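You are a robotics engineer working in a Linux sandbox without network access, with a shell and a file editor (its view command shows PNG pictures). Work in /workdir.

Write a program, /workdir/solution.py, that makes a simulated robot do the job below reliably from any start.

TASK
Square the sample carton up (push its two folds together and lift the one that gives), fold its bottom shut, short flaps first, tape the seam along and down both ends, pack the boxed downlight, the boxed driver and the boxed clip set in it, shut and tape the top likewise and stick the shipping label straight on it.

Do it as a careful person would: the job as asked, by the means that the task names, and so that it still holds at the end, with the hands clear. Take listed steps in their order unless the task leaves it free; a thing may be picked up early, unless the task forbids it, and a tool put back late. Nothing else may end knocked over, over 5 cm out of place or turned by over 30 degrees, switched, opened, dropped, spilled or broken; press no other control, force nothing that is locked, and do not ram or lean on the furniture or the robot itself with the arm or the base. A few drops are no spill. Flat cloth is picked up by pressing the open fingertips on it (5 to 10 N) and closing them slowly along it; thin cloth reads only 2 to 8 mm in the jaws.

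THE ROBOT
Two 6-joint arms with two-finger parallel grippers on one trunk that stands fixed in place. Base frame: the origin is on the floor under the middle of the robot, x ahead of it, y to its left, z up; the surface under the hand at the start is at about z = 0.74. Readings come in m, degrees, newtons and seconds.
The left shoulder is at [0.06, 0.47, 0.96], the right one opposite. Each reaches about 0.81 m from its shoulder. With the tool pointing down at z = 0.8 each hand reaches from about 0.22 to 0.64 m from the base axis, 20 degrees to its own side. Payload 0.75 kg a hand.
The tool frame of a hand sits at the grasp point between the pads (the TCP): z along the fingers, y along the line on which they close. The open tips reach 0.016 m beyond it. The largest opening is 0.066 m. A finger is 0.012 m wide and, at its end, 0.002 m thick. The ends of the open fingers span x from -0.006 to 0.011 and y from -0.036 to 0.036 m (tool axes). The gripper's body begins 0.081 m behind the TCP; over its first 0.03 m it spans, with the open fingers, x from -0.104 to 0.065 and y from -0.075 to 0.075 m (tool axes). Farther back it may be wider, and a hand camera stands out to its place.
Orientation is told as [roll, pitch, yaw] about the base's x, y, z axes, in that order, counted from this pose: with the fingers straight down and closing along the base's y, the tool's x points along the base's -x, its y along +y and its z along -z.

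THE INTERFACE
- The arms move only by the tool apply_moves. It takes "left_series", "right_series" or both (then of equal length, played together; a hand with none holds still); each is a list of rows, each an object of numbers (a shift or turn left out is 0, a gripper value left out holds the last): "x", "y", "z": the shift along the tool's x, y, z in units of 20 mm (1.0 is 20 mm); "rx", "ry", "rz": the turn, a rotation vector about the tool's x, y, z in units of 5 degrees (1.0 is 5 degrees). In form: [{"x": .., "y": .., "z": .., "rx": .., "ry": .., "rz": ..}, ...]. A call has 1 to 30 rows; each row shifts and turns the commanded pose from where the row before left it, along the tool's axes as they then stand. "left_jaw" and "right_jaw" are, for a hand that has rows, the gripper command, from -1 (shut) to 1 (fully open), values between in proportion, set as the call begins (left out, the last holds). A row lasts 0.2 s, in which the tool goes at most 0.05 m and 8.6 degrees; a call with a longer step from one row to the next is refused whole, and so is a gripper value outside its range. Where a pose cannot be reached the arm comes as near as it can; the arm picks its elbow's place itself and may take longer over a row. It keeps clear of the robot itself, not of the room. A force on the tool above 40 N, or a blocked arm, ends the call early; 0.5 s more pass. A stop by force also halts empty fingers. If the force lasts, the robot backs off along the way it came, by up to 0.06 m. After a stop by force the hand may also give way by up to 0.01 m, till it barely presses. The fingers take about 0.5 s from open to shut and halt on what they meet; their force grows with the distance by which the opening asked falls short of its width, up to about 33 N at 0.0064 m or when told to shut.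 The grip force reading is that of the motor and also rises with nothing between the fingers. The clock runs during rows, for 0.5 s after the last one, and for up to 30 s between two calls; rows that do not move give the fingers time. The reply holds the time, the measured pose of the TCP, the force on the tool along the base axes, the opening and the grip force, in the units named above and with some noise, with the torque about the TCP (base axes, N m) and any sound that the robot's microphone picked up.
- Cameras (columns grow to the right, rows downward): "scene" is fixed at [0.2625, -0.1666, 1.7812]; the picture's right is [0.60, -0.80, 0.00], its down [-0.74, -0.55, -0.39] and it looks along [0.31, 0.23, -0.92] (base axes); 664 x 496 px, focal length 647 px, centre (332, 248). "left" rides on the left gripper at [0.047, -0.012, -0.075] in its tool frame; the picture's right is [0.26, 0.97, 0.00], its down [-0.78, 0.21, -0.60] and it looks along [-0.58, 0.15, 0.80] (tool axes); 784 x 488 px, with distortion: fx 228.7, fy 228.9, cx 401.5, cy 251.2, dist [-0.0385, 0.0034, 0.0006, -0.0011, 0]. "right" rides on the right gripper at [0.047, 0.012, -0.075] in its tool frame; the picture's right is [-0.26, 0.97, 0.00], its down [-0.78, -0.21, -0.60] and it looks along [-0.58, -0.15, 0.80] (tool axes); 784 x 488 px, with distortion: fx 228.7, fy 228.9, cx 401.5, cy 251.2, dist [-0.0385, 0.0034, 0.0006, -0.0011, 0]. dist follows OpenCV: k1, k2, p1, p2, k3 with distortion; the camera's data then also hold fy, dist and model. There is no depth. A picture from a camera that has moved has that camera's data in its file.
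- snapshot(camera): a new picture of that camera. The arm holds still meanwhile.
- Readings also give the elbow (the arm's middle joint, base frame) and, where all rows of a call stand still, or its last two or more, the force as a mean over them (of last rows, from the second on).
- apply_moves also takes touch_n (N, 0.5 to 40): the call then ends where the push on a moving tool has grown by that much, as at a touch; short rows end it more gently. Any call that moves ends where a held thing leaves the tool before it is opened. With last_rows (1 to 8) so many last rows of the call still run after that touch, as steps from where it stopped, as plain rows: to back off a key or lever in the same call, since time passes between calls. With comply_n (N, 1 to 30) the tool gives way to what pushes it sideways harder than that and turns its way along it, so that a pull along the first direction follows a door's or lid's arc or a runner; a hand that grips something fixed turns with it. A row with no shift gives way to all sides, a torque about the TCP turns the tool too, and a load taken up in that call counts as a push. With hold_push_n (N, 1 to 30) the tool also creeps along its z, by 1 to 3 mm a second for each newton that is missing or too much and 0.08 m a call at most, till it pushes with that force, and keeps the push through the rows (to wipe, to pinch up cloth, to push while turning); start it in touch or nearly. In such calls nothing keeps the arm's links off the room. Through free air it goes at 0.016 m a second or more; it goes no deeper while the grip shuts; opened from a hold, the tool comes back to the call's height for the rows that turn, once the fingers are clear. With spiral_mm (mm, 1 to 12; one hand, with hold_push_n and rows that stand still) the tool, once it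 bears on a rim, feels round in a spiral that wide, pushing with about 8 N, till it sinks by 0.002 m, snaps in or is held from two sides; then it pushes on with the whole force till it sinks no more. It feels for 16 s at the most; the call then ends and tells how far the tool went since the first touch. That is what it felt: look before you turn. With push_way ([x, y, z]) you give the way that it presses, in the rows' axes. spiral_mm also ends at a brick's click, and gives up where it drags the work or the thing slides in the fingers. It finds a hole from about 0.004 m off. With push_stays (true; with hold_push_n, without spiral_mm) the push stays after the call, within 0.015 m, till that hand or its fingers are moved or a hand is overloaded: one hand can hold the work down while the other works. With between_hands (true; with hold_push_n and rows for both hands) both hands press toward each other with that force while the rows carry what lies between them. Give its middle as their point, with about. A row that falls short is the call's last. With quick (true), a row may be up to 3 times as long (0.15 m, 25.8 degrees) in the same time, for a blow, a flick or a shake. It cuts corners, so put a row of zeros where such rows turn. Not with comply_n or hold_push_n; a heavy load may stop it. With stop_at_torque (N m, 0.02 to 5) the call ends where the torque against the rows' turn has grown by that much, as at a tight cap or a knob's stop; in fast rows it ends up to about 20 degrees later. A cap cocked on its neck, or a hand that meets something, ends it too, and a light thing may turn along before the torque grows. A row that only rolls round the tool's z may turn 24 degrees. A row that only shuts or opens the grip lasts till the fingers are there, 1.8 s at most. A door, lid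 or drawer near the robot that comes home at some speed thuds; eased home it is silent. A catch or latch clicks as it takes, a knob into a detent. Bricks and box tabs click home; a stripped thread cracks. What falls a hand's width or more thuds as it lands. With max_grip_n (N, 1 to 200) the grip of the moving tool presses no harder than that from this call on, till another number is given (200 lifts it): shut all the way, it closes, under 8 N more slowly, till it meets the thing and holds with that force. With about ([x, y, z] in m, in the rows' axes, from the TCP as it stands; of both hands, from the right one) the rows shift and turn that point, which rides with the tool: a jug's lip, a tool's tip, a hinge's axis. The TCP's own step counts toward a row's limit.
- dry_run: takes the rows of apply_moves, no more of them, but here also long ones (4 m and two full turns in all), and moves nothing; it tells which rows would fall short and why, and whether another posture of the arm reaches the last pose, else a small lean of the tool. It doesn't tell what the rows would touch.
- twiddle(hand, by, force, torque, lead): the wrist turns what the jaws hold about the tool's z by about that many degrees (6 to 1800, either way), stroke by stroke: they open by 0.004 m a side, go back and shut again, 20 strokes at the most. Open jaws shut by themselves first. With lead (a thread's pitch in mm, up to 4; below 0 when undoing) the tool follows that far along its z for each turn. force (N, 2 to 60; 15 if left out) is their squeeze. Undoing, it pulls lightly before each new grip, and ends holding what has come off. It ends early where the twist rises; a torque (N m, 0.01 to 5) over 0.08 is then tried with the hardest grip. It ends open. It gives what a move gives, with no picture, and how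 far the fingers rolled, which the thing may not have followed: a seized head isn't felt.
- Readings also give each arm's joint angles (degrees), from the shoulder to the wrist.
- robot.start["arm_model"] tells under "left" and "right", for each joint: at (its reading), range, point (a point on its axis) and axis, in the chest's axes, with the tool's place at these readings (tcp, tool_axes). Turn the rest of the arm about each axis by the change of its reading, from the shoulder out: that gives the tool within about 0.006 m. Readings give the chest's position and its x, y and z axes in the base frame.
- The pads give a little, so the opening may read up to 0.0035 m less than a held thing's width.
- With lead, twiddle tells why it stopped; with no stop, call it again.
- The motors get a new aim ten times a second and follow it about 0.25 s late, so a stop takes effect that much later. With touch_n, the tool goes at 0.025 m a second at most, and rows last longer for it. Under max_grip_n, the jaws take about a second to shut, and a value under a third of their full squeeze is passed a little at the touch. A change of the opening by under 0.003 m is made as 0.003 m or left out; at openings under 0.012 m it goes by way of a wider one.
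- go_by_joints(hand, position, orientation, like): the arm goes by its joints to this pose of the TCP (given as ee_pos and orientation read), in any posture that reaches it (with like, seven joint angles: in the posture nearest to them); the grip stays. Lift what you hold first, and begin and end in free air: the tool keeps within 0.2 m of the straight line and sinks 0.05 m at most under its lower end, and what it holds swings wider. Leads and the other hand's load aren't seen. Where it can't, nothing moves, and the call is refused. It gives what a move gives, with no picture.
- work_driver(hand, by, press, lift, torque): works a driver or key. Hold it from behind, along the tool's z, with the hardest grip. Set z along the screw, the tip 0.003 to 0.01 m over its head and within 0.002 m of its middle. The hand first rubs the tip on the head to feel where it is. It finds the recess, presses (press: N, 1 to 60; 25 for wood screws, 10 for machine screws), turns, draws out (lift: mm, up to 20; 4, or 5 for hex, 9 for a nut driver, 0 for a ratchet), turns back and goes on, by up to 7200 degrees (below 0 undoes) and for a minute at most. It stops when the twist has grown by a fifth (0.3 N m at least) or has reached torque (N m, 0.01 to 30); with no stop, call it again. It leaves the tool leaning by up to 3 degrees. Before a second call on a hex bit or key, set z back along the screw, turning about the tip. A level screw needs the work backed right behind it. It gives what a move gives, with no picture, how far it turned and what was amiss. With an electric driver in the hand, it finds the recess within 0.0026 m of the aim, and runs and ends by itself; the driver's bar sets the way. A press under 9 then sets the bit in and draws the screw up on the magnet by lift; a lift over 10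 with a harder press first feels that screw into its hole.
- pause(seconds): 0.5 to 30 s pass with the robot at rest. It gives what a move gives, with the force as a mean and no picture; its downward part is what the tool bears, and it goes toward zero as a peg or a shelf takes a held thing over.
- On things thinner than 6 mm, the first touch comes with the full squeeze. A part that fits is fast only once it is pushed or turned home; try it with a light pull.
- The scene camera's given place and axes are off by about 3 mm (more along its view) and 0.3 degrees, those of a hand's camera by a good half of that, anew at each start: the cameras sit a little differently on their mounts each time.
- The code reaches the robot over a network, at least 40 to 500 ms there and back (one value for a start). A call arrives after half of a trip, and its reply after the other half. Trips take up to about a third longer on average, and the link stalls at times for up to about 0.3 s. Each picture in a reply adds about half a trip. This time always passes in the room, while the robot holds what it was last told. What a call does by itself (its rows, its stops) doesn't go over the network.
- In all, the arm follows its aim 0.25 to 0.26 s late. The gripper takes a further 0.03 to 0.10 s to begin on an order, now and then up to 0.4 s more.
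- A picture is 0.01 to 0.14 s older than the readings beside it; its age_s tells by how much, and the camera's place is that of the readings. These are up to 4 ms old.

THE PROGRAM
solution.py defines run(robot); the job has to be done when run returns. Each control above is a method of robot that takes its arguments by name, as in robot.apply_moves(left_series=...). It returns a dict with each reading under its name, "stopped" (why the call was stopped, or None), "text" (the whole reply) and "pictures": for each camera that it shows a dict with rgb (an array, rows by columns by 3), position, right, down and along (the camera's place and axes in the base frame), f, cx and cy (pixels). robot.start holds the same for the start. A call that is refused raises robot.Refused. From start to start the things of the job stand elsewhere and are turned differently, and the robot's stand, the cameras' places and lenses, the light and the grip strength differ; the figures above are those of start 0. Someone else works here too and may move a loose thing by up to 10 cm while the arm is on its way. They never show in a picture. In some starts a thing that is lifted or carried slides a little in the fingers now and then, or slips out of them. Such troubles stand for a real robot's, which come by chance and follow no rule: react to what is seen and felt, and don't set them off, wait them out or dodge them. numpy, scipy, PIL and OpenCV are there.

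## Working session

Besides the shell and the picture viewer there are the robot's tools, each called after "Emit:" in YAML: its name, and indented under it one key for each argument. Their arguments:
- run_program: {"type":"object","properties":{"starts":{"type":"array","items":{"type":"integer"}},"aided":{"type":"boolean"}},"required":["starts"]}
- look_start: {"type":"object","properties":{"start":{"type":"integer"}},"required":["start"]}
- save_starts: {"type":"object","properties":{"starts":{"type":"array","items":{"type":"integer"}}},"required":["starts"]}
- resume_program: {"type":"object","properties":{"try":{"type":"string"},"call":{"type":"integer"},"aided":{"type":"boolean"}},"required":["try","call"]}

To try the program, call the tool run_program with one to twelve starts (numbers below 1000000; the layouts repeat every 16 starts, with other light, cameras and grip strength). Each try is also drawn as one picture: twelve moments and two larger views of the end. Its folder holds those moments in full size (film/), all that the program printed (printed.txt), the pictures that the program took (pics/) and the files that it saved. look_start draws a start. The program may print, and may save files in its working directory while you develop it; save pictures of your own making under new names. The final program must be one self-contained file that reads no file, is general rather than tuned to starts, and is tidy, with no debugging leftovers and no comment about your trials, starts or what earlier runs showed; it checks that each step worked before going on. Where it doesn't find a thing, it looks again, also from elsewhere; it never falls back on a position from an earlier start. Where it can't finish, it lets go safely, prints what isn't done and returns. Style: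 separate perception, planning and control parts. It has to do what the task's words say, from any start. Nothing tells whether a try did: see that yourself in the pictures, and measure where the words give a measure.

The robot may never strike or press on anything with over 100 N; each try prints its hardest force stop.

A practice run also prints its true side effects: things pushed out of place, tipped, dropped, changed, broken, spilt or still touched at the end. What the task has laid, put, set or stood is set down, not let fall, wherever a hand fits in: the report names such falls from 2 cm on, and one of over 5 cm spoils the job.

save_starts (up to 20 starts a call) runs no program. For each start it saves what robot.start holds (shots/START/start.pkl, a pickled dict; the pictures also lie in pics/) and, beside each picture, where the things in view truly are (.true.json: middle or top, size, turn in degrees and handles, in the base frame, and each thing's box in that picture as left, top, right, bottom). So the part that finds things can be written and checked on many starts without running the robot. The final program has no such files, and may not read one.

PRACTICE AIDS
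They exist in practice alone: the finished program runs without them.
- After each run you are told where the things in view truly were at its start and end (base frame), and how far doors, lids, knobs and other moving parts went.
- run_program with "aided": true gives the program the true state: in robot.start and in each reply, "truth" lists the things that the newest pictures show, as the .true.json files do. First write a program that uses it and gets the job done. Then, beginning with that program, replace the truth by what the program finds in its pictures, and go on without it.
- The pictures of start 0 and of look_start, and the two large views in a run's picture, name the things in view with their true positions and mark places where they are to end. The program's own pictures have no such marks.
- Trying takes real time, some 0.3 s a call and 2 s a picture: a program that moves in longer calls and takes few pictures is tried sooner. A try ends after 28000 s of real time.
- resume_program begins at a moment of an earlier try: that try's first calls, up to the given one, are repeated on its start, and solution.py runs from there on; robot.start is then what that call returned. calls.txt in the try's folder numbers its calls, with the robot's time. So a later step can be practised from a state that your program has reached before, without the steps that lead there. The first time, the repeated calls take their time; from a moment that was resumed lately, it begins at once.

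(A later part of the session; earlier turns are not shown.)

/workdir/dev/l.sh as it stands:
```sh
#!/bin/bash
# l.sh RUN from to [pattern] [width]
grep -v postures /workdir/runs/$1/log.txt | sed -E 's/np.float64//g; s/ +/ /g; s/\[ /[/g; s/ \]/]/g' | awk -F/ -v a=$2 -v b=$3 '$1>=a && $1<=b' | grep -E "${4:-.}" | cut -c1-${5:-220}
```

Emit:
run_program:
  starts: [1,7,14,15,17,21,4,34,35,38,43,44]
  aided: true

```text
start 1: the program ran to its end; ended at 2109 s after 1122 calls; force stops 0; side effects: none; picture: runs/099_start1/film.png
truly, at the start (base frame, m): sample carton middle [0.471, 0.014, 0.742], turned -125.0 degrees; boxed downlight middle [0.456, 0.383, 0.761], turned -96.0 degrees; sample carton inside top [0.434, 0.04, 0.828], turned -125.0 degrees; boxed driver middle [0.34, 0.224, 0.756], turned 52.0 degrees; boxed clip set middle [0.237, 0.282, 0.755], turned -101.0 degrees; shipping label middle [0.686, -0.228, 0.815], turned -74.0 degrees; sample carton back bottom flap middle [0.296, -0.071, 0.752], turned to 0.0 degrees (shut 90.0, open 0.0); sample carton right bottom flap middle [0.279, -0.102, 0.745], turned to -0.0 degrees (shut 90.0, open 0.0); sample carton left bottom flap middle [0.417, 0.094, 0.749], turned to 0.0 degrees (shut 90.0, open 0.0); sample carton back wall middle [0.373, -0.125, 0.752], turned to 178.0 degrees (shut 90.0, open 0.0); sample carton front bottom flap middle [0.394, 0.068, 0.742], turned to 0.0 degrees (shut 90.0, open 0.0); sample carton back top flap middle [0.45, -0.179, 0.752], turned to 0.0 degrees (shut 90.0, open 0.0); sample carton left wall middle [0.491, 0.043, 0.749], turned to 2.0 degrees (shut 90.0, open 0.0); sample carton front top flap middle [0.547, -0.04, 0.742], turned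 to 0.0 degrees (shut 90.0, open 0.0); sample carton left top flap middle [0.564, -0.009, 0.749], turned to 0.0 degrees (shut 90.0, open 0.0)
truly, at the end (base frame, m): sample carton middle [0.342, -0.114, 0.792], turned 151.0 degrees; shipping label middle [0.36, -0.073, 0.845], turned -119.0 degrees; red tape gun middle [0.453, -0.429, 0.769], turned -3.0 degrees
truly, parts that move: sample carton back bottom flap turns from 90 (shut) to 0 (open) degrees: 0 at the start, -0.5 to 90.4 on the way, 90 at the end; sample carton right bottom flap turns from 90 (shut) to 0 (open) degrees: -0 at the start, -0 to 153.9 on the way, 89.7 at the end; sample carton left bottom flap turns from 90 (shut) to 0 (open) degrees: 0 at the start, 0 to 154 on the way, 89.7 at the end; sample carton back wall turns from 90 (shut) to 0 (open) degrees: 178 at the start, 45 to 178 on the way, 92.1 at the end; sample carton front bottom flap turns from 90 (shut) to 0 (open) degrees: 0 at the start, -0.3 to 90.4 on the way, 90 at the end; sample carton back top flap turns from 90 (shut) to 0 (open) degrees: 0 at the start, -3 to 90.3 on the way, 89.9 at the end; sample carton left wall turns from 90 (shut) to 0 (open) degrees: 2 at the start, 2 to 135 on the way, 87.9 at the end; sample carton front top flap turns from 90 (shut) to 0 (open) degrees: 0 at the start, -2.1 to 90.3 on the way, 90.1 at the end

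start 7: the program ran to its end; ended at 2750 s after 1450 calls; force stops 0; side effects: none; picture: runs/099_start7/film.png
truly, at the start (base frame, m): sample carton middle [0.407, -0.105, 0.742], turned -85.0 degrees; boxed downlight middle [0.489, 0.127, 0.761], turned 63.0 degrees; sample carton inside top [0.362, -0.109, 0.828], turned -85.0 degrees; boxed driver middle [0.293, 0.184, 0.756], turned -12.0 degrees; boxed clip set middle [0.301, 0.083, 0.755], turned -99.0 degrees; shipping label middle [0.67, -0.392, 0.815], turned -99.0 degrees; sample carton front bottom flap middle [0.313, -0.113, 0.742], turned to 0.0 degrees (shut 90.0, open 0.0); sample carton left bottom flap middle [0.314, -0.078, 0.749], turned to 0.0 degrees (shut 90.0, open 0.0); sample carton back bottom flap middle [0.327, -0.283, 0.752], turned to 0.0 degrees (shut 90.0, open 0.0); sample carton left wall middle [0.404, -0.07, 0.749], turned to 2.0 degrees (shut 90.0, open 0.0); sample carton back wall middle [0.421, -0.275, 0.752], turned to 178.0 degrees (shut 90.0, open 0.0); sample carton left top flap middle [0.493, -0.063, 0.749], turned to 0.0 degrees (shut 90.0, open 0.0); sample carton front top flap middle [0.5, -0.098, 0.742], turned to 0.0 degrees (shut 90.0, open 0.0); sample carton back top flap middle [0.514, -0.267, 0.752], turned to 0.0 degrees (shut 90.0, open 0.0)
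truly, at the end (base frame, m): sample carton middle [0.344, -0.115, 0.792], turned 150.0 degrees; shipping label middle [0.366, -0.075, 0.845], turned -120.0 degrees
truly, parts that move: sample carton front bottom flap turns from 90 (shut) to 0 (open) degrees: 0 at the start, -0.1 to 90.5 on the way, 90 at the end; sample carton left bottom flap turns from 90 (shut) to 0 (open) degrees: 0 at the start, 0 to 154 on the way, 89.7 at the end; sample carton back bottom flap turns from 90 (shut) to 0 (open) degrees: 0 at the start, 0 to 90.5 on the way, 89.9 at the end; sample carton left wall turns from 90 (shut) to 0 (open) degrees: 2 at the start, 2 to 135 on the way, 91.2 at the end; sample carton back wall turns from 90 (shut) to 0 (open) degrees: 178 at the start, 45 to 178 on the way, 88.8 at the end; sample carton left top flap turns from 90 (shut) to 0 (open) degrees: 0 at the start, 0 to 122.6 on the way, 89.9 at the end; sample carton front top flap turns from 90 (shut) to 0 (open) degrees: 0 at the start, -3.5 to 90.3 on the way, 90.2 at the end; sample carton back top flap turns from 90 (shut) to 0 (open) degrees: 0 at the start, -2.9 to 90.3 on the way, 89.9 at the end
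Trouble: the long flaps are not shut
Trouble: the long flaps are not shut
Trouble: a move was stopped: stopped in row 14 (right hand): the held thing left the tool; the commanded pose is now the measured one
Trouble: the tape gun lies so that it cannot be taken
Trouble: the tape gun lies so that it cannot be taken
Trouble: the tape gun lies so that it cannot be taken
Trouble: the tape gun lies so that it cannot be taken
Trouble: the tape gun lies so that it cannot be taken

start 14: the program ran to its end; ended at 2086 s after 987 calls; force stops 0; side effects: none; picture: runs/099_start14/film.png
truly, at the start (base frame, m): sample carton middle [0.413, -0.025, 0.742], turned -68.0 degrees; boxed downlight middle [0.536, 0.162, 0.761], turned -4.0 degrees; sample carton inside top [0.372, -0.041, 0.828], turned -68.0 degrees; boxed driver middle [0.61, 0.044, 0.756], turned -107.0 degrees; boxed clip set middle [0.585, 0.306, 0.755], turned -115.0 degrees; shipping label middle [0.68, -0.275, 0.815], turned -115.0 degrees; sample carton front bottom flap middle [0.326, -0.06, 0.742], turned to 0.0 degrees (shut 90.0, open 0.0); sample carton left bottom flap middle [0.316, -0.026, 0.749], turned to 0.0 degrees (shut 90.0, open 0.0); sample carton back bottom flap middle [0.39, -0.217, 0.752], turned to 0.0 degrees (shut 90.0, open 0.0); sample carton left wall middle [0.4, 0.008, 0.749], turned to 2.0 degrees (shut 90.0, open 0.0); sample carton back wall middle [0.477, -0.182, 0.752], turned to 178.0 degrees (shut 90.0, open 0.0); sample carton left top flap middle [0.483, 0.042, 0.749], turned to 0.0 degrees (shut 90.0, open 0.0); sample carton front top flap middle [0.5, 0.011, 0.742], turned to 0.0 degrees (shut 90.0, open 0.0); sample carton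 back top flap middle [0.564, -0.147, 0.752], turned to 0.0 degrees (shut 90.0, open 0.0); lens carrier middle [0.395, 0.882, 0.746], turned -86.0 degrees; red tape gun middle [0.371, -0.417, 0.769], turned 6.0 degrees
truly, at the end (base frame, m): sample carton middle [0.352, -0.122, 0.792], turned 148.0 degrees; shipping label middle [0.371, -0.077, 0.845], turned -120.0 degrees; red tape gun middle [0.373, -0.412, 0.769], turned 5.0 degrees
truly, parts that move: sample carton front bottom flap turns from 90 (shut) to 0 (open) degrees: 0 at the start, -0.1 to 90.4 on the way, 90 at the end; sample carton left bottom flap turns from 90 (shut) to 0 (open) degrees: 0 at the start, 0 to 153.7 on the way, 89.7 at the end; sample carton back bottom flap turns from 90 (shut) to 0 (open) degrees: 0 at the start, -0.1 to 90.4 on the way, 89.9 at the end; sample carton left wall turns from 90 (shut) to 0 (open) degrees: 2 at the start, 2 to 135 on the way, 88 at the end; sample carton back wall turns from 90 (shut) to 0 (open) degrees: 178 at the start, 45 to 178 on the way, 92 at the end; sample carton left top flap turns from 90 (shut) to 0 (open) degrees: 0 at the start, 0 to 119 on the way, 89.8 at the end; sample carton front top flap turns from 90 (shut) to 0 (open) degrees: 0 at the start, -3 to 90.3 on the way, 90 at the end; sample carton back top flap turns from 90 (shut) to 0 (open) degrees: 0 at the start, -2 to 90.3 on the way, 89.9 at the end

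start 15: the program ran to its end; ended at 2105 s after 1085 calls; force stops 0; side effects: none; picture: runs/099_start15/film.png
truly, at the start (base frame, m): sample carton middle [0.441, 0.066, 0.742], turned -95.0 degrees; boxed downlight middle [0.574, 0.36, 0.761], turned 77.0 degrees; sample carton inside top [0.396, 0.07, 0.828], turned -95.0 degrees; boxed driver middle [0.454, 0.29, 0.756], turned -92.0 degrees; boxed clip set middle [0.341, 0.255, 0.755], turned 166.0 degrees; shipping label middle [0.705, -0.274, 0.815], turned -112.0 degrees; sample carton back bottom flap middle [0.332, -0.095, 0.752], turned to 0.0 degrees (shut 90.0, open 0.0); sample carton back wall middle [0.426, -0.103, 0.752], turned to 178.0 degrees (shut 90.0, open 0.0); sample carton front bottom flap middle [0.347, 0.075, 0.742], turned to 0.0 degrees (shut 90.0, open 0.0); sample carton left bottom flap middle [0.354, 0.109, 0.749], turned to 0.0 degrees (shut 90.0, open 0.0); sample carton back top flap middle [0.519, -0.111, 0.752], turned to 0.0 degrees (shut 90.0, open 0.0); sample carton left wall middle [0.444, 0.101, 0.749], turned to 2.0 degrees (shut 90.0, open 0.0); sample carton front top flap middle [0.534, 0.058, 0.742], turned to 0.0 degrees (shut 90.0, open 0.0); sample carton left top flap middle [0.534, 0.093, 0.749], turned to 0.0 degrees (shut 90.0, open 0.0); red tape gun middle [0.443, -0.366, 0.769], turned 8.0 degrees
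truly, at the end (base frame, m): sample carton middle [0.344, -0.12, 0.792], turned 150.0 degrees; shipping label middle [0.363, -0.076, 0.845], turned -120.0 degrees; red tape gun middle [0.432, -0.358, 0.769], turned 10.0 degrees
truly, parts that move: sample carton back bottom flap turns from 90 (shut) to 0 (open) degrees: 0 at the start, -0.3 to 90.4 on the way, 89.9 at the end; sample carton back wall turns from 90 (shut) to 0 (open) degrees: 178 at the start, 45 to 178 on the way, 91.9 at the end; sample carton front bottom flap turns from 90 (shut) to 0 (open) degrees: 0 at the start, 0 to 90.4 on the way, 90 at the end; sample carton left bottom flap turns from 90 (shut) to 0 (open) degrees: 0 at the start, 0 to 153.7 on the way, 89.7 at the end; sample carton back top flap turns from 90 (shut) to 0 (open) degrees: 0 at the start, -3.9 to 90.3 on the way, 89.9 at the end; sample carton left wall turns from 90 (shut) to 0 (open) degrees: 2 at the start, 2 to 135 on the way, 88.1 at the end; sample carton front top flap turns from 90 (shut) to 0 (open) degrees: 0 at the start, -2.7 to 90.3 on the way, 90 at the end; sample carton left top flap turns from 90 (shut) to 0 (open) degrees: 0 at the start, 0 to 124.4 on the way, 89.7 at the end
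Trouble: the driver is not in the hand

start 17: the program ran to its end; ended at 2507 s after 932 calls; force stops 0; side effects: none; picture: runs/099_start17/film.png
truly, at the start (base frame, m): sample carton middle [0.471, 0.014, 0.742], turned -125.0 degrees; boxed downlight middle [0.457, 0.383, 0.761], turned -96.0 degrees; sample carton inside top [0.434, 0.04, 0.828], turned -125.0 degrees; boxed driver middle [0.34, 0.224, 0.756], turned 52.0 degrees; shipping label middle [0.686, -0.228, 0.815], turned -74.0 degrees; sample carton back bottom flap middle [0.296, -0.071, 0.752], turned to 0.0 degrees (shut 90.0, open 0.0); sample carton back wall middle [0.373, -0.125, 0.752], turned to 178.0 degrees (shut 90.0, open 0.0); sample carton right bottom flap middle [0.279, -0.102, 0.745], turned to -0.0 degrees (shut 90.0, open 0.0); sample carton right wall middle [0.353, -0.154, 0.745], turned to 2.0 degrees (shut 90.0, open 0.0); sample carton back top flap middle [0.45, -0.179, 0.752], turned to 0.0 degrees (shut 90.0, open 0.0); sample carton right top flap middle [0.426, -0.205, 0.745], turned to -0.0 degrees (shut 90.0, open 0.0); sample carton front bottom flap middle [0.394, 0.068, 0.742], turned to 0.0 degrees (shut 90.0, open 0.0); sample carton left bottom flap middle [0.417, 0.094, 0.749], turned to 0.0 degrees (shut 90.0, open 0.0); sample carton left wall middle [0.491, 0.043, 0.749], turned to 2.0 degrees (shut 90.0, open 0.0); sample carton front top flap middle [0.547, -0.04, 0.742], turned to 0.0 degrees (shut 90.0, open 0.0); sample carton left top flap middle [0.564, -0.009, 0.749], turned to 0.0 degrees (shut 90.0, open 0.0)
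truly, at the end (base frame, m): sample carton middle [0.337, -0.091, 0.792], turned 148.0 degrees; shipping label middle [0.686, -0.228, 0.815], turned -74.0 degrees
truly, parts that move: sample carton back bottom flap turns from 90 (shut) to 0 (open) degrees: 0 at the start, -0.3 to 90.4 on the way, 90 at the end; sample carton back wall turns from 90 (shut) to 0 (open) degrees: 178 at the start, 45 to 178 on the way, 92.3 at the end; sample carton right bottom flap turns from 90 (shut) to 0 (open) degrees: -0 at the start, -0 to 153.9 on the way, 89.7 at the end; sample carton right wall turns from 90 (shut) to 0 (open) degrees: 2 at the start, 2 to 135 on the way, 87.7 at the end; sample carton back top flap turns from 90 (shut) to 0 (open) degrees: 0 at the start, -2 to 90.3 on the way, 56.4 at the end; sample carton right top flap turns from 90 (shut) to 0 (open) degrees: -0 at the start, -0 to 124.4 on the way, 89.9 at the end; sample carton front bottom flap turns from 90 (shut) to 0 (open) degrees: 0 at the start, -0.2 to 90.4 on the way, 90 at the end; sample carton left bottom flap turns from 90 (shut) to 0 (open) degrees: 0 at the start, 0 to 154.4 on the way, 89.7 at the end
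Trouble: a move was stopped: stopped in row 12 (right hand): the held thing left the tool; the commanded pose is now the measured one
Trouble: the tape gun is not to be seen
Trouble: the tape gun is not to be seen
Trouble: the tape gun is not to be seen
Trouble: the tape gun is not to be seen
Trouble: the tape gun is not to be seen
Trouble: the tape gun is not to be seen
Trouble: the tape gun is not to be seen
Trouble: the tape gun is not to be seen
Trouble: the tape gun is not to be seen
Trouble: the tape gun is not to be seen
Trouble: the tape gun is not to be seen
Trouble: the tape gun is not to be seen
Trouble: the tape gun is not to be seen
Trouble: the tape gun is not to be seen

start 21: the program ran to its end; ended at 2038 s after 939 calls; force stops 0; side effects: none; picture: runs/099_start21/film.png
truly, at the start (base frame, m): sample carton middle [0.375, 0.131, 0.742], turned -90.0 degrees; boxed downlight middle [0.588, 0.186, 0.761], turned -106.0 degrees; sample carton inside top [0.33, 0.131, 0.828], turned -90.0 degrees; boxed driver middle [0.493, 0.364, 0.756], turned 97.0 degrees; boxed clip set middle [0.281, 0.358, 0.755], turned -4.0 degrees; shipping label middle [0.61, -0.154, 0.815], turned -90.0 degrees; sample carton back wall middle [0.375, -0.039, 0.752], turned to 178.0 degrees (shut 90.0, open 0.0); sample carton back bottom flap middle [0.281, -0.039, 0.752], turned to 0.0 degrees (shut 90.0, open 0.0); sample carton back top flap middle [0.469, -0.039, 0.752], turned to 0.0 degrees (shut 90.0, open 0.0); sample carton front bottom flap middle [0.281, 0.131, 0.742], turned to 0.0 degrees (shut 90.0, open 0.0); sample carton left wall middle [0.375, 0.166, 0.749], turned to 2.0 degrees (shut 90.0, open 0.0); sample carton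 left bottom flap middle [0.285, 0.166, 0.749], turned to 0.0 degrees (shut 90.0, open 0.0); sample carton front top flap middle [0.469, 0.131, 0.742], turned to 0.0 degrees (shut 90.0, open 0.0); sample carton left top flap middle [0.465, 0.166, 0.749], turned to 0.0 degrees (shut 90.0, open 0.0); red tape gun middle [0.399, -0.307, 0.769], turned 5.0 degrees; label feeder middle [0.636, -0.154, 0.777], turned -90.0 degrees
truly, at the end (base frame, m): sample carton middle [0.346, -0.068, 0.792], turned 150.0 degrees; shipping label middle [0.365, -0.027, 0.845], turned -122.0 degrees; red tape gun middle [0.394, -0.305, 0.769], turned 6.0 degrees
truly, parts that move: sample carton back wall turns from 90 (shut) to 0 (open) degrees: 178 at the start, 45 to 178 on the way, 92.1 at the end; sample carton back bottom flap turns from 90 (shut) to 0 (open) degrees: 0 at the start, -0.1 to 90.4 on the way, 90 at the end; sample carton back top flap turns from 90 (shut) to 0 (open) degrees: 0 at the start, -4.8 to 90.3 on the way, 89.8 at the end; sample carton front bottom flap turns from 90 (shut) to 0 (open) degrees: 0 at the start, 0 to 90.4 on the way, 90 at the end; sample carton left wall turns from 90 (shut) to 0 (open) degrees: 2 at the start, 2 to 135 on the way, 87.9 at the end; sample carton left bottom flap turns from 90 (shut) to 0 (open) degrees: 0 at the start, 0 to 153.7 on the way, 89.7 at the end; sample carton front top flap turns from 90 (shut) to 0 (open) degrees: 0 at the start, -2.5 to 90.3 on the way, 90 at the end; sample carton left top flap turns from 90 (shut) to 0 (open) degrees: 0 at the start, 0 to 123.8 on the way, 89.7 at the end
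Trouble: the downlight does not lie where it was set

start 4: the program ran to its end; ended at 2098 s after 973 calls; force stops 0; side effects: none; picture: runs/099_start4/film.png
truly, at the start (base frame, m): boxed downlight middle [0.493, 0.248, 0.761], turned -69.0 degrees; sample carton inside top [0.35, -0.021, 0.828], turned -96.0 degrees; boxed driver middle [0.589, 0.053, 0.756], turned 93.0 degrees; boxed clip set middle [0.275, 0.23, 0.755], turned 177.0 degrees; shipping label middle [0.584, -0.246, 0.815], turned -89.0 degrees; sample carton back bottom flap middle [0.282, -0.185, 0.752], turned to 0.0 degrees (shut 90.0, open 0.0); sample carton back wall middle [0.376, -0.195, 0.752], turned to 178.0 degrees (shut 90.0, open 0.0); sample carton front bottom flap middle [0.301, -0.016, 0.742], turned to 0.0 degrees (shut 90.0, open 0.0); sample carton left bottom flap middle [0.308, 0.019, 0.749], turned to 0.0 degrees (shut 90.0, open 0.0); sample carton left wall middle [0.398, 0.009, 0.749], turned to 2.0 degrees (shut 90.0, open 0.0); sample carton back top flap middle [0.469, -0.205, 0.752], turned to 0.0 degrees (shut 90.0, open 0.0); sample carton front top flap middle [0.487, -0.036, 0.742], turned to 0.0 degrees (shut 90.0, open 0.0); sample carton left top flap middle [0.487, -0.001, 0.749], turned to 0.0 degrees (shut 90.0, open 0.0); label feeder middle [0.61, -0.246, 0.777], turned -89.0 degrees; red tape gun middle [0.456, -0.438, 0.769], turned 6.0 degrees
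truly, at the end (base frame, m): sample carton middle [0.343, -0.118, 0.792], turned 151.0 degrees; shipping label middle [0.359, -0.073, 0.845], turned -120.0 degrees; red tape gun middle [0.464, -0.429, 0.769], turned 6.0 degrees
truly, parts that move: sample carton back bottom flap turns from 90 (shut) to 0 (open) degrees: 0 at the start, -0.2 to 90.4 on the way, 89.8 at the end; sample carton back wall turns from 90 (shut) to 0 (open) degrees: 178 at the start, 45 to 178 on the way, 92.1 at the end; sample carton front bottom flap turns from 90 (shut) to 0 (open) degrees: 0 at the start, -0.3 to 90.4 on the way, 90 at the end; sample carton left bottom flap turns from 90 (shut) to 0 (open) degrees: 0 at the start, 0 to 154.7 on the way, 89.7 at the end; sample carton left wall turns from 90 (shut) to 0 (open) degrees: 2 at the start, 2 to 135 on the way, 87.9 at the end; sample carton back top flap turns from 90 (shut) to 0 (open) degrees: 0 at the start, -2.4 to 90.3 on the way, 89.9 at the end; sample carton front top flap turns from 90 (shut) to 0 (open) degrees: 0 at the start, -2.7 to 90.3 on the way, 90.1 at the end; sample carton left top flap turns from 90 (shut) to 0 (open) degrees: 0 at the start, 0 to 124.4 on the way, 89.8 at the end
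Trouble: the left hand is held up by something

start 34: the program ran to its end; ended at 2533 s after 1144 calls; force stops 1, the hardest at 40 N; side effects: none; picture: runs/099_start34/film.png
truly, at the start (base frame, m): sample carton middle [0.375, -0.019, 0.742], turned -90.0 degrees; boxed downlight middle [0.459, 0.278, 0.761], turned -105.0 degrees; sample carton inside top [0.33, -0.019, 0.828], turned -90.0 degrees; boxed driver middle [0.582, -0.021, 0.756], turned 45.0 degrees; boxed clip set middle [0.221, 0.209, 0.755], turned -92.0 degrees; shipping label middle [0.61, -0.304, 0.815], turned -90.0 degrees; sample carton back wall middle [0.375, -0.189, 0.752], turned to 178.0 degrees (shut 90.0, open 0.0); sample carton back bottom flap middle [0.281, -0.189, 0.752], turned to 0.0 degrees (shut 90.0, open 0.0); sample carton front bottom flap middle [0.281, -0.019, 0.742], turned to 0.0 degrees (shut 90.0, open 0.0); sample carton left bottom flap middle [0.285, 0.016, 0.749], turned to 0.0 degrees (shut 90.0, open 0.0); sample carton left wall middle [0.375, 0.016, 0.749], turned to 2.0 degrees (shut 90.0, open 0.0); sample carton back top flap middle [0.469, -0.189, 0.752], turned to 0.0 degrees (shut 90.0, open 0.0); sample carton left top flap middle [0.465, 0.016, 0.749], turned to 0.0 degrees (shut 90.0, open 0.0); sample carton front top flap middle [0.469, -0.019, 0.742], turned to 0.0 degrees (shut 90.0, open 0.0); leaflet middle [0.764, 0.056, 0.873], turned -90.0 degrees; red tape gun middle [0.399, -0.457, 0.769], turned 5.0 degrees
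truly, at the end (base frame, m): sample carton middle [0.345, -0.118, 0.792], turned 150.0 degrees; shipping label middle [0.366, -0.075, 0.845], turned -120.0 degrees; red tape gun middle [0.385, -0.454, 0.769], turned 11.0 degrees
truly, parts that move: sample carton back wall turns from 90 (shut) to 0 (open) degrees: 178 at the start, 45 to 178 on the way, 91.9 at the end; sample carton back bottom flap turns from 90 (shut) to 0 (open) degrees: 0 at the start, 0 to 90.4 on the way, 89.9 at the end; sample carton front bottom flap turns from 90 (shut) to 0 (open) degrees: 0 at the start, 0 to 90.4 on the way, 90 at the end; sample carton left bottom flap turns from 90 (shut) to 0 (open) degrees: 0 at the start, 0 to 154.5 on the way, 89.7 at the end; sample carton left wall turns from 90 (shut) to 0 (open) degrees: 2 at the start, 2 to 135 on the way, 88.1 at the end; sample carton back top flap turns from 90 (shut) to 0 (open) degrees: 0 at the start, -1.7 to 90.3 on the way, 89.9 at the end; sample carton left top flap turns from 90 (shut) to 0 (open) degrees: 0 at the start, 0 to 124.4 on the way, 89.8 at the end; sample carton front top flap turns from 90 (shut) to 0 (open) degrees: 0 at the start, -3 to 90.3 on the way, 90.1 at the end
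Trouble: a move was stopped: stopped in row 4 (right hand): the held thing left the tool; the commanded pose is now the measured one
Trouble: a move was stopped: stopped in row 10 (left hand): the force on the tool passed its limit at 40 N (the readings are from after the stop); the commanded pose is now the measured one
Trouble: the tape gun has slid in the fingers

start 35: the program ran to its end; ended at 1941 s after 952 calls; force stops 0; side effects: none; picture: runs/099_start35/film.png
truly, at the start (base frame, m): sample carton middle [0.375, -0.019, 0.742], turned -90.0 degrees; boxed downlight middle [0.511, 0.307, 0.761], turned -18.0 degrees; sample carton inside top [0.33, -0.019, 0.828], turned -90.0 degrees; boxed driver middle [0.406, 0.17, 0.756], turned 120.0 degrees; boxed clip set middle [0.256, 0.273, 0.755], turned -83.0 degrees; shipping label middle [0.61, -0.304, 0.815], turned -90.0 degrees; sample carton back wall middle [0.375, -0.189, 0.752], turned to 178.0 degrees (shut 90.0, open 0.0); sample carton front bottom flap middle [0.281, -0.019, 0.742], turned to 0.0 degrees (shut 90.0, open 0.0); sample carton left wall middle [0.375, 0.016, 0.749], turned to 2.0 degrees (shut 90.0, open 0.0); sample carton back bottom flap middle [0.281, -0.189, 0.752], turned to 0.0 degrees (shut 90.0, open 0.0); sample carton left bottom flap middle [0.285, 0.016, 0.749], turned to 0.0 degrees (shut 90.0, open 0.0); sample carton front top flap middle [0.469, -0.019, 0.742], turned to 0.0 degrees (shut 90.0, open 0.0); sample carton back top flap middle [0.469, -0.189, 0.752], turned to 0.0 degrees (shut 90.0, open 0.0); sample carton left top flap middle [0.465, 0.016, 0.749], turned to 0.0 degrees (shut 90.0, open 0.0)
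truly, at the end (base frame, m): sample carton middle [0.343, -0.12, 0.792], turned 150.0 degrees; shipping label middle [0.363, -0.078, 0.845], turned -120.0 degrees; red tape gun middle [0.398, -0.449, 0.769], turned 2.0 degrees
truly, parts that move: sample carton back wall turns from 90 (shut) to 0 (open) degrees: 178 at the start, 45 to 178 on the way, 92 at the end; sample carton front bottom flap turns from 90 (shut) to 0 (open) degrees: 0 at the start, -0.2 to 90.4 on the way, 90 at the end; sample carton left wall turns from 90 (shut) to 0 (open) degrees: 2 at the start, 2 to 135 on the way, 88 at the end; sample carton back bottom flap turns from 90 (shut) to 0 (open) degrees: 0 at the start, -0.1 to 90.4 on the way, 89.9 at the end; sample carton left bottom flap turns from 90 (shut) to 0 (open) degrees: 0 at the start, 0 to 154.3 on the way, 89.7 at the end; sample carton front top flap turns from 90 (shut) to 0 (open) degrees: 0 at the start, -2.4 to 90.3 on the way, 90.1 at the end; sample carton back top flap turns from 90 (shut) to 0 (open) degrees: 0 at the start, -4.4 to 90.3 on the way, 89.9 at the end; sample carton left top flap turns from 90 (shut) to 0 (open) degrees: 0 at the start, 0 to 124.4 on the way, 89.8 at the end
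Trouble: a move was stopped: stopped in row 23 (right hand): the arm was blocked; the commanded pose is now the measured one
Trouble: a move was stopped: stopped in row 4 (left hand): the held thing left the tool; the commanded pose is now the measured one
Trouble: a move was stopped: stopped in row 4 (left hand): the held thing left the tool; the commanded pose is now the measured one

start 38: the program ran to its end; ended at 2044 s after 988 calls; force stops 0; side effects: none; picture: runs/099_start38/film.png
truly, at the start (base frame, m): sample carton middle [0.425, -0.069, 0.742], turned -90.0 degrees; boxed downlight middle [0.558, 0.236, 0.761], turned 100.0 degrees; sample carton inside top [0.38, -0.069, 0.828], turned -90.0 degrees; boxed driver middle [0.455, 0.196, 0.756], turned -94.0 degrees; boxed clip set middle [0.348, 0.267, 0.755], turned -172.0 degrees; shipping label middle [0.66, -0.354, 0.815], turned -90.0 degrees; sample carton back bottom flap middle [0.331, -0.239, 0.752], turned to 0.0 degrees (shut 90.0, open 0.0); sample carton back wall middle [0.425, -0.239, 0.752], turned to 178.0 degrees (shut 90.0, open 0.0); sample carton front bottom flap middle [0.331, -0.069, 0.742], turned to 0.0 degrees (shut 90.0, open 0.0); sample carton back top flap middle [0.519, -0.239, 0.752], turned to 0.0 degrees (shut 90.0, open 0.0); sample carton left bottom flap middle [0.335, -0.034, 0.749], turned to 0.0 degrees (shut 90.0, open 0.0); sample carton left wall middle [0.425, -0.034, 0.749], turned to 2.0 degrees (shut 90.0, open 0.0); sample carton front top flap middle [0.519, -0.069, 0.742], turned to 0.0 degrees (shut 90.0, open 0.0); sample carton left top flap middle [0.515, -0.034, 0.749], turned to 0.0 degrees (shut 90.0, open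 0.0); red tape gun middle [0.449, -0.507, 0.769], turned 5.0 degrees; label feeder middle [0.686, -0.354, 0.777], turned -90.0 degrees
truly, at the end (base frame, m): sample carton middle [0.346, -0.117, 0.792], turned 152.0 degrees; shipping label middle [0.362, -0.074, 0.845], turned -119.0 degrees; red tape gun middle [0.444, -0.508, 0.769], turned 9.0 degrees
truly, parts that move: sample carton back bottom flap turns from 90 (shut) to 0 (open) degrees: 0 at the start, -0.3 to 90.4 on the way, 89.9 at the end; sample carton back wall turns from 90 (shut) to 0 (open) degrees: 178 at the start, 45 to 178 on the way, 92.1 at the end; sample carton front bottom flap turns from 90 (shut) to 0 (open) degrees: 0 at the start, -0.4 to 90.4 on the way, 90 at the end; sample carton back top flap turns from 90 (shut) to 0 (open) degrees: 0 at the start, -2.4 to 90.3 on the way, 89.9 at the end; sample carton left bottom flap turns from 90 (shut) to 0 (open) degrees: 0 at the start, 0 to 154 on the way, 89.7 at the end; sample carton left wall turns from 90 (shut) to 0 (open) degrees: 2 at the start, 2 to 135 on the way, 87.9 at the end; sample carton front top flap turns from 90 (shut) to 0 (open) degrees: 0 at the start, -2.2 to 90.3 on the way, 90 at the end; sample carton left top flap turns from 90 (shut) to 0 (open) degrees: 0 at the start, 0 to 120.6 on the way, 89.8 at the end
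Trouble: the clip set is not in the hand

start 43: the program ran to its end; ended at 1755 s after 875 calls; force stops 0; side effects: none; picture: runs/099_start43/film.png
truly, at the start (base frame, m): sample carton middle [0.378, 0.009, 0.742], turned -102.0 degrees; boxed downlight middle [0.495, 0.324, 0.761], turned -60.0 degrees; sample carton inside top [0.334, 0.018, 0.828], turned -102.0 degrees; boxed driver middle [0.305, 0.422, 0.756], turned 6.0 degrees; boxed clip set middle [0.321, 0.292, 0.755], turned -37.0 degrees; shipping label middle [0.66, -0.255, 0.815], turned -91.0 degrees; sample carton back wall middle [0.343, -0.158, 0.752], turned to 178.0 degrees (shut 90.0, open 0.0); sample carton back bottom flap middle [0.251, -0.138, 0.752], turned to 0.0 degrees (shut 90.0, open 0.0); sample carton left wall middle [0.385, 0.043, 0.749], turned to 2.0 degrees (shut 90.0, open 0.0); sample carton front bottom flap middle [0.286, 0.028, 0.742], turned to 0.0 degrees (shut 90.0, open 0.0); sample carton back top flap middle [0.434, -0.177, 0.752], turned to 0.0 degrees (shut 90.0, open 0.0); sample carton left bottom flap middle [0.297, 0.062, 0.749], turned to 0.0 degrees (shut 90.0, open 0.0); sample carton front top flap middle [0.469, -0.011, 0.742], turned to 0.0 degrees (shut 90.0, open 0.0); sample carton left top flap middle [0.473, 0.025, 0.749], turned to 0.0 degrees (shut 90.0, open 0.0); leaflet middle [0.727, 0.136, 0.873], turned -86.0 degrees; red tape gun middle [0.428, -0.428, 0.769], turned -16.0 degrees
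truly, at the end (base frame, m): sample carton middle [0.338, -0.12, 0.792], turned 150.0 degrees; shipping label middle [0.357, -0.077, 0.845], turned -119.0 degrees; red tape gun middle [0.433, -0.427, 0.769], turned -14.0 degrees
truly, parts that move: sample carton back wall turns from 90 (shut) to 0 (open) degrees: 178 at the start, 45 to 178 on the way, 92.1 at the end; sample carton back bottom flap turns from 90 (shut) to 0 (open) degrees: 0 at the start, -0.4 to 90.4 on the way, 89.9 at the end; sample carton left wall turns from 90 (shut) to 0 (open) degrees: 2 at the start, 2 to 135 on the way, 87.9 at the end; sample carton front bottom flap turns from 90 (shut) to 0 (open) degrees: 0 at the start, 0 to 90.4 on the way, 90 at the end; sample carton back top flap turns from 90 (shut) to 0 (open) degrees: 0 at the start, -3.3 to 90.3 on the way, 89.9 at the end; sample carton left bottom flap turns from 90 (shut) to 0 (open) degrees: 0 at the start, 0 to 153.6 on the way, 89.7 at the end; sample carton front top flap turns from 90 (shut) to 0 (open) degrees: 0 at the start, -2.2 to 90.3 on the way, 90.2 at the end; sample carton left top flap turns from 90 (shut) to 0 (open) degrees: 0 at the start, 0 to 124.4 on the way, 89.9 at the end
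Trouble: the left hand is held up by something

start 44: the program ran to its end; ended at 2151 s after 954 calls; force stops 0; side effects: none; picture: runs/099_start44/film.png
truly, at the start (base frame, m): sample carton middle [0.427, -0.102, 0.742], turned -88.0 degrees; boxed downlight middle [0.651, 0.137, 0.761], turned 67.0 degrees; sample carton inside top [0.382, -0.104, 0.828], turned -88.0 degrees; boxed driver middle [0.413, 0.124, 0.756], turned 97.0 degrees; boxed clip set middle [0.547, 0.334, 0.755], turned 90.0 degrees; shipping label middle [0.713, -0.28, 0.815], turned -70.0 degrees; sample carton left bottom flap middle [0.336, -0.07, 0.749], turned to 0.0 degrees (shut 90.0, open 0.0); sample carton front bottom flap middle [0.333, -0.106, 0.742], turned to 0.0 degrees (shut 90.0, open 0.0); sample carton left wall middle [0.425, -0.067, 0.749], turned to 2.0 degrees (shut 90.0, open 0.0); sample carton back bottom flap middle [0.339, -0.275, 0.752], turned to 0.0 degrees (shut 90.0, open 0.0); sample carton back wall middle [0.433, -0.272, 0.752], turned to 178.0 degrees (shut 90.0, open 0.0); sample carton left top flap middle [0.515, -0.064, 0.749], turned to 0.0 degrees (shut 90.0, open 0.0); sample carton front top flap middle [0.521, -0.099, 0.742], turned to 0.0 degrees (shut 90.0, open 0.0); sample carton back top flap middle [0.527, -0.269, 0.752], turned to 0.0 degrees (shut 90.0, open 0.0); lens carrier middle [0.495, 0.882, 0.746], turned -86.0 degrees
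truly, at the end (base frame, m): sample carton middle [0.38, -0.112, 0.792], turned 150.0 degrees; shipping label middle [0.401, -0.07, 0.845], turned -120.0 degrees
truly, parts that move: sample carton left bottom flap turns from 90 (shut) to 0 (open) degrees: 0 at the start, 0 to 153.9 on the way, 89.7 at the end; sample carton front bottom flap turns from 90 (shut) to 0 (open) degrees: 0 at the start, -0.2 to 90.4 on the way, 90 at the end; sample carton left wall turns from 90 (shut) to 0 (open) degrees: 2 at the start, 2 to 135 on the way, 87.9 at the end; sample carton back bottom flap turns from 90 (shut) to 0 (open) degrees: 0 at the start, -0.3 to 90.4 on the way, 89.9 at the end; sample carton back wall turns from 90 (shut) to 0 (open) degrees: 178 at the start, 45 to 178 on the way, 92.1 at the end; sample carton left top flap turns from 90 (shut) to 0 (open) degrees: 0 at the start, 0 to 123 on the way, 89.8 at the end; sample carton front top flap turns from 90 (shut) to 0 (open) degrees: 0 at the start, -3.8 to 90.3 on the way, 90.1 at the end; sample carton back top flap turns from 90 (shut) to 0 (open) degrees: 0 at the start, -4.9 to 90.3 on the way, 89.8 at the end
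Trouble: the left arm's joints cannot follow at [ 0.4 -0.1  0.9]: [53. 60. 24. 19. 68. 55.]
```

```bash
cd /workdir; for s in 1 7 14 15 17 21 4 34 35 38 43 44; do echo "== $s"; grep "TROUBLE\|STOPPED\|OPENING\|thud\|again\| seam " runs/099_start$s/log.txt | grep -v "TROUBLE Trouble a move was" | sed 's/; the commanded.*//' | awk '/ seam /{print $1,"seam",$0; next}{print}' | sed -E 's/^([0-9\/]+) seam .* seam (\[[^]]*\]) \[[^]]*\] (\[[^]]*\])/\1 seam \2 \3/' | cut -c1-150 | head -14; done
```

```text
== 1
345/740    OPENING right tape gun 28.3 -> 20.9
442/898 seam [38 43 42] [88 87 81]
745/1499    OPENING right tape gun 24.8 -> 19.7
775/1540    OPENING right tape gun 27.0 -> 19.7
849/1660    OPENING right tape gun 26.7 -> 21.7
895/1734 seam [43 39 48] [ 0 69 60]
896/1737 === MARK before again [0, 1]
1034/1956 seam [40 41 45] [70 66 58]
== 7
444/936 TROUBLE Trouble the long flaps are not shut seal:2644 see_seam:2292 check_shut:2631
617/1220 TROUBLE Trouble the long flaps are not shut seal:2644 see_seam:2292 check_shut:2631
789/1510 seam [44 41 41] [85 75 73]
790/1514 === MARK before again [0]
887/1686 seam [44 42 44] [89 80 74]
888/1689 === MARK before again [0]
980/1854 seam [44 42 41] [87 78 74]
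1337/2564 HEARD thud
1337/2564 STOPPED stopped in row 14 (right hand): the held thing left the tool
1348/2576 TROUBLE OutOfReach the tape gun lies so that it cannot be taken return_gun:2718 slide_gun:2678
1354/2576 TROUBLE OutOfReach the tape gun lies so that it cannot be taken return_gun:2718 slide_gun:2678
1373/2618 seam [51 48 51] [71 66 55]
1438/2743 TROUBLE OutOfReach the tape gun lies so that it cannot be taken return_gun:2718 slide_gun:2678
1444/2743 TROUBLE OutOfReach the tape gun lies so that it cannot be taken return_gun:2718 slide_gun:2678
== 14
356/834    OPENING right tape gun 28.1 -> 21.7
458/1013 seam [45 48 44] [90 84 81]
753/1662    OPENING right tape gun 26.8 -> 21.7
801/1740    OPENING right tape gun 27.4 -> 21.0
916/1941 seam [40 40 44] [76 70 58]
== 15
413/866    OPENING right tape gun 26.6 -> 21.4
457/941 seam [42 46 44] [91 88 83]
542/1085 TROUBLE Trouble the driver is not in the hand pack:2853 put_in:2875 pick_box:2414
877/1735 seam [42 43 49] [ 3  0 42]
878/1738 === MARK before again [1]
1016/1976 seam [42 42 47] [61 55 53]
== 17
404/925 HEARD thud
404/925 STOPPED stopped in row 12 (right hand): the held thing left the tool
437/1030 TROUBLE Trouble the tape gun is not to be seen return_gun:2718 slide_gun:2672 see_gun:2268 search:2232
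466/1152 TROUBLE Trouble the tape gun is not to be seen return_gun:2718 slide_gun:2672 see_gun:2268 search:2232
486/1216 seam [39 46 44] [90 86 86]
748/1831 TROUBLE Trouble the tape gun is not to be seen take_gun:2695 see_gun:2268 search:2232
764/1896 TROUBLE Trouble the tape gun is not to be seen take_gun:2695 see_gun:2268 search:2232
780/1962 TROUBLE Trouble the tape gun is not to be seen take_gun:2695 see_gun:2268 search:2232
780/1962 TROUBLE Trouble the tape gun is not to be seen seal:2643 tape_seam:2828 persist:2155 take_gun:2695 see_gun:2268
822/2087 TROUBLE Trouble the tape gun is not to be seen take_gun:2695 see_gun:2268 search:2232
838/2151 TROUBLE Trouble the tape gun is not to be seen take_gun:2695 see_gun:2268 search:2232
854/2216 TROUBLE Trouble the tape gun is not to be seen take_gun:2695 see_gun:2268 search:2232
854/2216 TROUBLE Trouble the tape gun is not to be seen seal:2643 tape_seam:2828 persist:2155 take_gun:2695 see_gun:2268
896/2339 TROUBLE Trouble the tape gun is not to be seen take_gun:2695 see_gun:2268 search:2232
== 21
99/171 TROUBLE Trouble the downlight does not lie where it was set make_room:2341 <genexpr>:2341 set_aside:2360 transfer:2397
427/969 seam [37 42 47] [93 92 88]
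852/1862 seam [40 36 46] [82 75 63]
== 4
472/1064 seam [46 49 47] [91 90 83]
512/1150 TROUBLE Trouble the left hand is held up by something pack:2853 put_in:2875 pick_box:2407 move:2024 settle:2065
901/1949 seam [38 42 49] [71 68 58]
== 34
136/252 STOPPED stopped in row 4 (right hand): the held thing left the tool
256/498 STOPPED stopped in row 10 (left hand): the force on the tool passed its limit at 40 N (the readings are from after the stop)
456/1058 TROUBLE Trouble the tape gun has slid in the fingers seal:2643 tape_seam:2836 tape_top:2802 land_on_top:2790 see_held_gun:2286
669/1478 seam [46 46 44] [90 86 85]
1073/2381 seam [41 44 52] [74 67 59]
== 35
124/219 STOPPED stopped in row 23 (right hand): the arm was blocked
433/944 seam [49 47 46] [90 85 81]
478/1034 STOPPED stopped in row 4 (left hand): the held thing left the tool
504/1064 STOPPED stopped in row 4 (left hand): the held thing left the tool
881/1803 seam [42 46 51] [72 65 59]
== 38
136/219 TROUBLE Trouble the clip set is not in the hand make_room:2341 <genexpr>:2341 set_aside:2360 transfer:2394 pick_box:2414
508/1066 seam [42 45 45] [94 91 87]
911/1894 seam [46 45 49] [57 49 49]
== 43
411/872 seam [41 44 39] [88 86 81]
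448/947 TROUBLE Trouble the left hand is held up by something pack:2853 put_in:2875 pick_box:2407 move:2024 settle:2065
804/1623 seam [39 42 49] [68 63 58]
== 44
463/1074 seam [45 44 44] [84 74 75]
866/1949 seam [45 45 50] [66 59 56]
922/2083 TROUBLE OutOfReach the left arm's joints cannot follow at [ 0.4 -0.1  0.9]: [53. 60. 24. 19. 68. 55.] press_label:2937 move:2018 course:1900 
```

```bash
cd /workdir && dev/l.sh 099_start17 385 440 "" 210 | tail -16; echo; dev/l.sh 099_start7 1315 1360 "" 210 | tail -12; python3 dev/pic.py 099_start17 410,411,412,413,414,415,416 2>&1 | tail -3; cat dev/pic.py
```

```text
391/900 HEARD rip
391/900 pry 15.9 borne 0.84 op 26.2
393/902 G run -8 p15 rips 2 true [135 -4 -18] est [103 -6 29] aim [102 -6 35] turn [0.1 -0.3 -15.9] F [5 -3 -4] tw 1.11 op 26.2 box [387 -44 876] 152 q [94 19 103 55 -48 -116]
399/918 HEARD snap
402/920 in hand [9.5 0.3 0.3 0.6 6. -7.6] 188 252
403/920 G back true [-58 154 52] est [-57 157 53] aim [-56 158 53] turn [-0.1 0.7 0.4] F [2 3 -7] tw 0.16 op 23.3 box [387 -44 876] 152 q [30 -27 127 -85 -31 59]
403/920 lay 9.001319438271366
404/925 HEARD thud
404/925 STOPPED stopped in row 12 (right hand): the held thing left the tool; the commanded pose is now the measured one
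404/925 TROUBLE Trouble a move was stopped: stopped in row 12 (right hand): the held thing left the tool; the commanded pose is now the measured one return_gun:2716 put_gun_back:2736 move:2021 play:2038 check:2
404/925 r [483 -432 1063] miss [0 0 0 0 0 0] F [-1 2 1] op 0 q [-24 3 120 -93 -78 0] |
412/937 C seen 151/162 doubt 0.4 [145, 109, 121, 82, 146] [(-1398, 1405), (-757, 774), (0, 0)] est [387 -42 876] yaw 150.8 th 92 up [90 90 90 90] | true [387 -44 876] yaw 151.7 top [0 0 -100] bb=90 bt=2 fb=90 l
415/937 ELSEWHERE tape gun right 151/162 doubt 0.4 [145, 109, 121, 82, 146] [(-1398, 1405), (-757, 774), (0, 0)]
426/983 ELSEWHERE tape gun left 151/162 doubt 0.4 [145, 109, 121, 82, 146] [(-1398, 1405), (-757, 774), (0, 0)]
437/1030 TROUBLE Trouble the tape gun is not to be seen return_gun:2718 slide_gun:2672 see_gun:2268 search:2232
437/1030 

1337/2564 STOPPED stopped in row 14 (right hand): the held thing left the tool; the commanded pose is now the measured one
1337/2564 TROUBLE Trouble a move was stopped: stopped in row 14 (right hand): the held thing left the tool; the commanded pose is now the measured one return_gun:2716 put_gun_back:2736 move:2021 play:2038 check
1337/2564 r [435 -542 1061] miss [0 0 0 0 0 0] F [0 0 1] op 0 q [-45 6 113 -104 -93 10] |
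1345/2576 C seen 222/231 doubt 0.2 [217, 186, 221, 188, 217] [(-240, 283), (-182, 186), (-425, 471), (0, 0)] est [386 -42 794] yaw 150.1 th 92 up [90 90 90 90] | true [389 -41 792] yaw 150.0 top [0 0 100] bb=90
1348/2576 T est [676. -571. 769.] 180 red tape gun [363 -240 1062] yaw -47.0 tilt 88
1348/2576 TROUBLE OutOfReach the tape gun lies so that it cannot be taken return_gun:2718 slide_gun:2678
1348/2576 
1351/2576 C seen 228/234 doubt 0.2 [225] [] est [386 -42 794] yaw 150.0 th 92 up [90 90 91 90] | true [389 -41 792] yaw 150.0 top [0 0 100] bb=90 bt=90 fb=90 ft=90 lb=90 lt=90 rb=90 rt=90 th=91
1354/2576 T est [676. -571. 769.] 180 red tape gun [363 -240 1062] yaw -47.0 tilt 88
1354/2576 TROUBLE OutOfReach the tape gun lies so that it cannot be taken return_gun:2718 slide_gun:2678
1354/2576 
1357/2576 C seen 230/237 doubt 0.2 [226] [] est [386 -41 794] yaw 150.0 th 92 up [90 90 91 90] | true [389 -41 792] yaw 150.0 top [0 0 100] bb=90 bt=90 fb=90 ft=90 lb=90 lt=90 rb=90 rt=90 th=91
414 /workdir/runs/099_start17/pics/454_left.png
415 /workdir/runs/099_start17/pics/455_right.png
418 /workdir/runs/099_start17/pics/458_right.png
"""pic.py RUN call[,call..] [x y w] : scene (or other) pictures taken at/after these calls, cropped"""
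import sys,glob,json,os
from PIL import Image
d=sorted(glob.glob('/workdir/runs/%s*'%sys.argv[1]))[0]
snaps=[int(l.split()[0]) for l in open(d+'/calls.txt') if 'snapshot' in l]
F=[f for f in sorted(glob.glob(d+'/pics/*.png'),key=lambda f:int(os.path.basename(f).split('_')[0])) if not os.path.basename(f).startswith('000')]
snaps=snaps[len(snaps)-len(F):]
x,y,w=map(int,sys.argv[3:6]) if len(sys.argv)>3 else (220,200,280)
ims=[]
for c in map(int,sys.argv[2].split(',')):
    k=next(i for i,s in enumerate(snaps) if s>=c); im=Image.open(F[k]); print(snaps[k],F[k])
    ims.append(im.crop((x,y,x+w,y+w)).resize((460,460),Image.BICUBIC) if 'scene' in F[k] else im.crop((150,0,638,488)).resize((460,460)))
o=Image.new('RGB',(460*len(ims),460)); [o.paste(m,(460*i,0)) for i,m in enumerate(ims)]; o.save('/workdir/pics/m.png')
```

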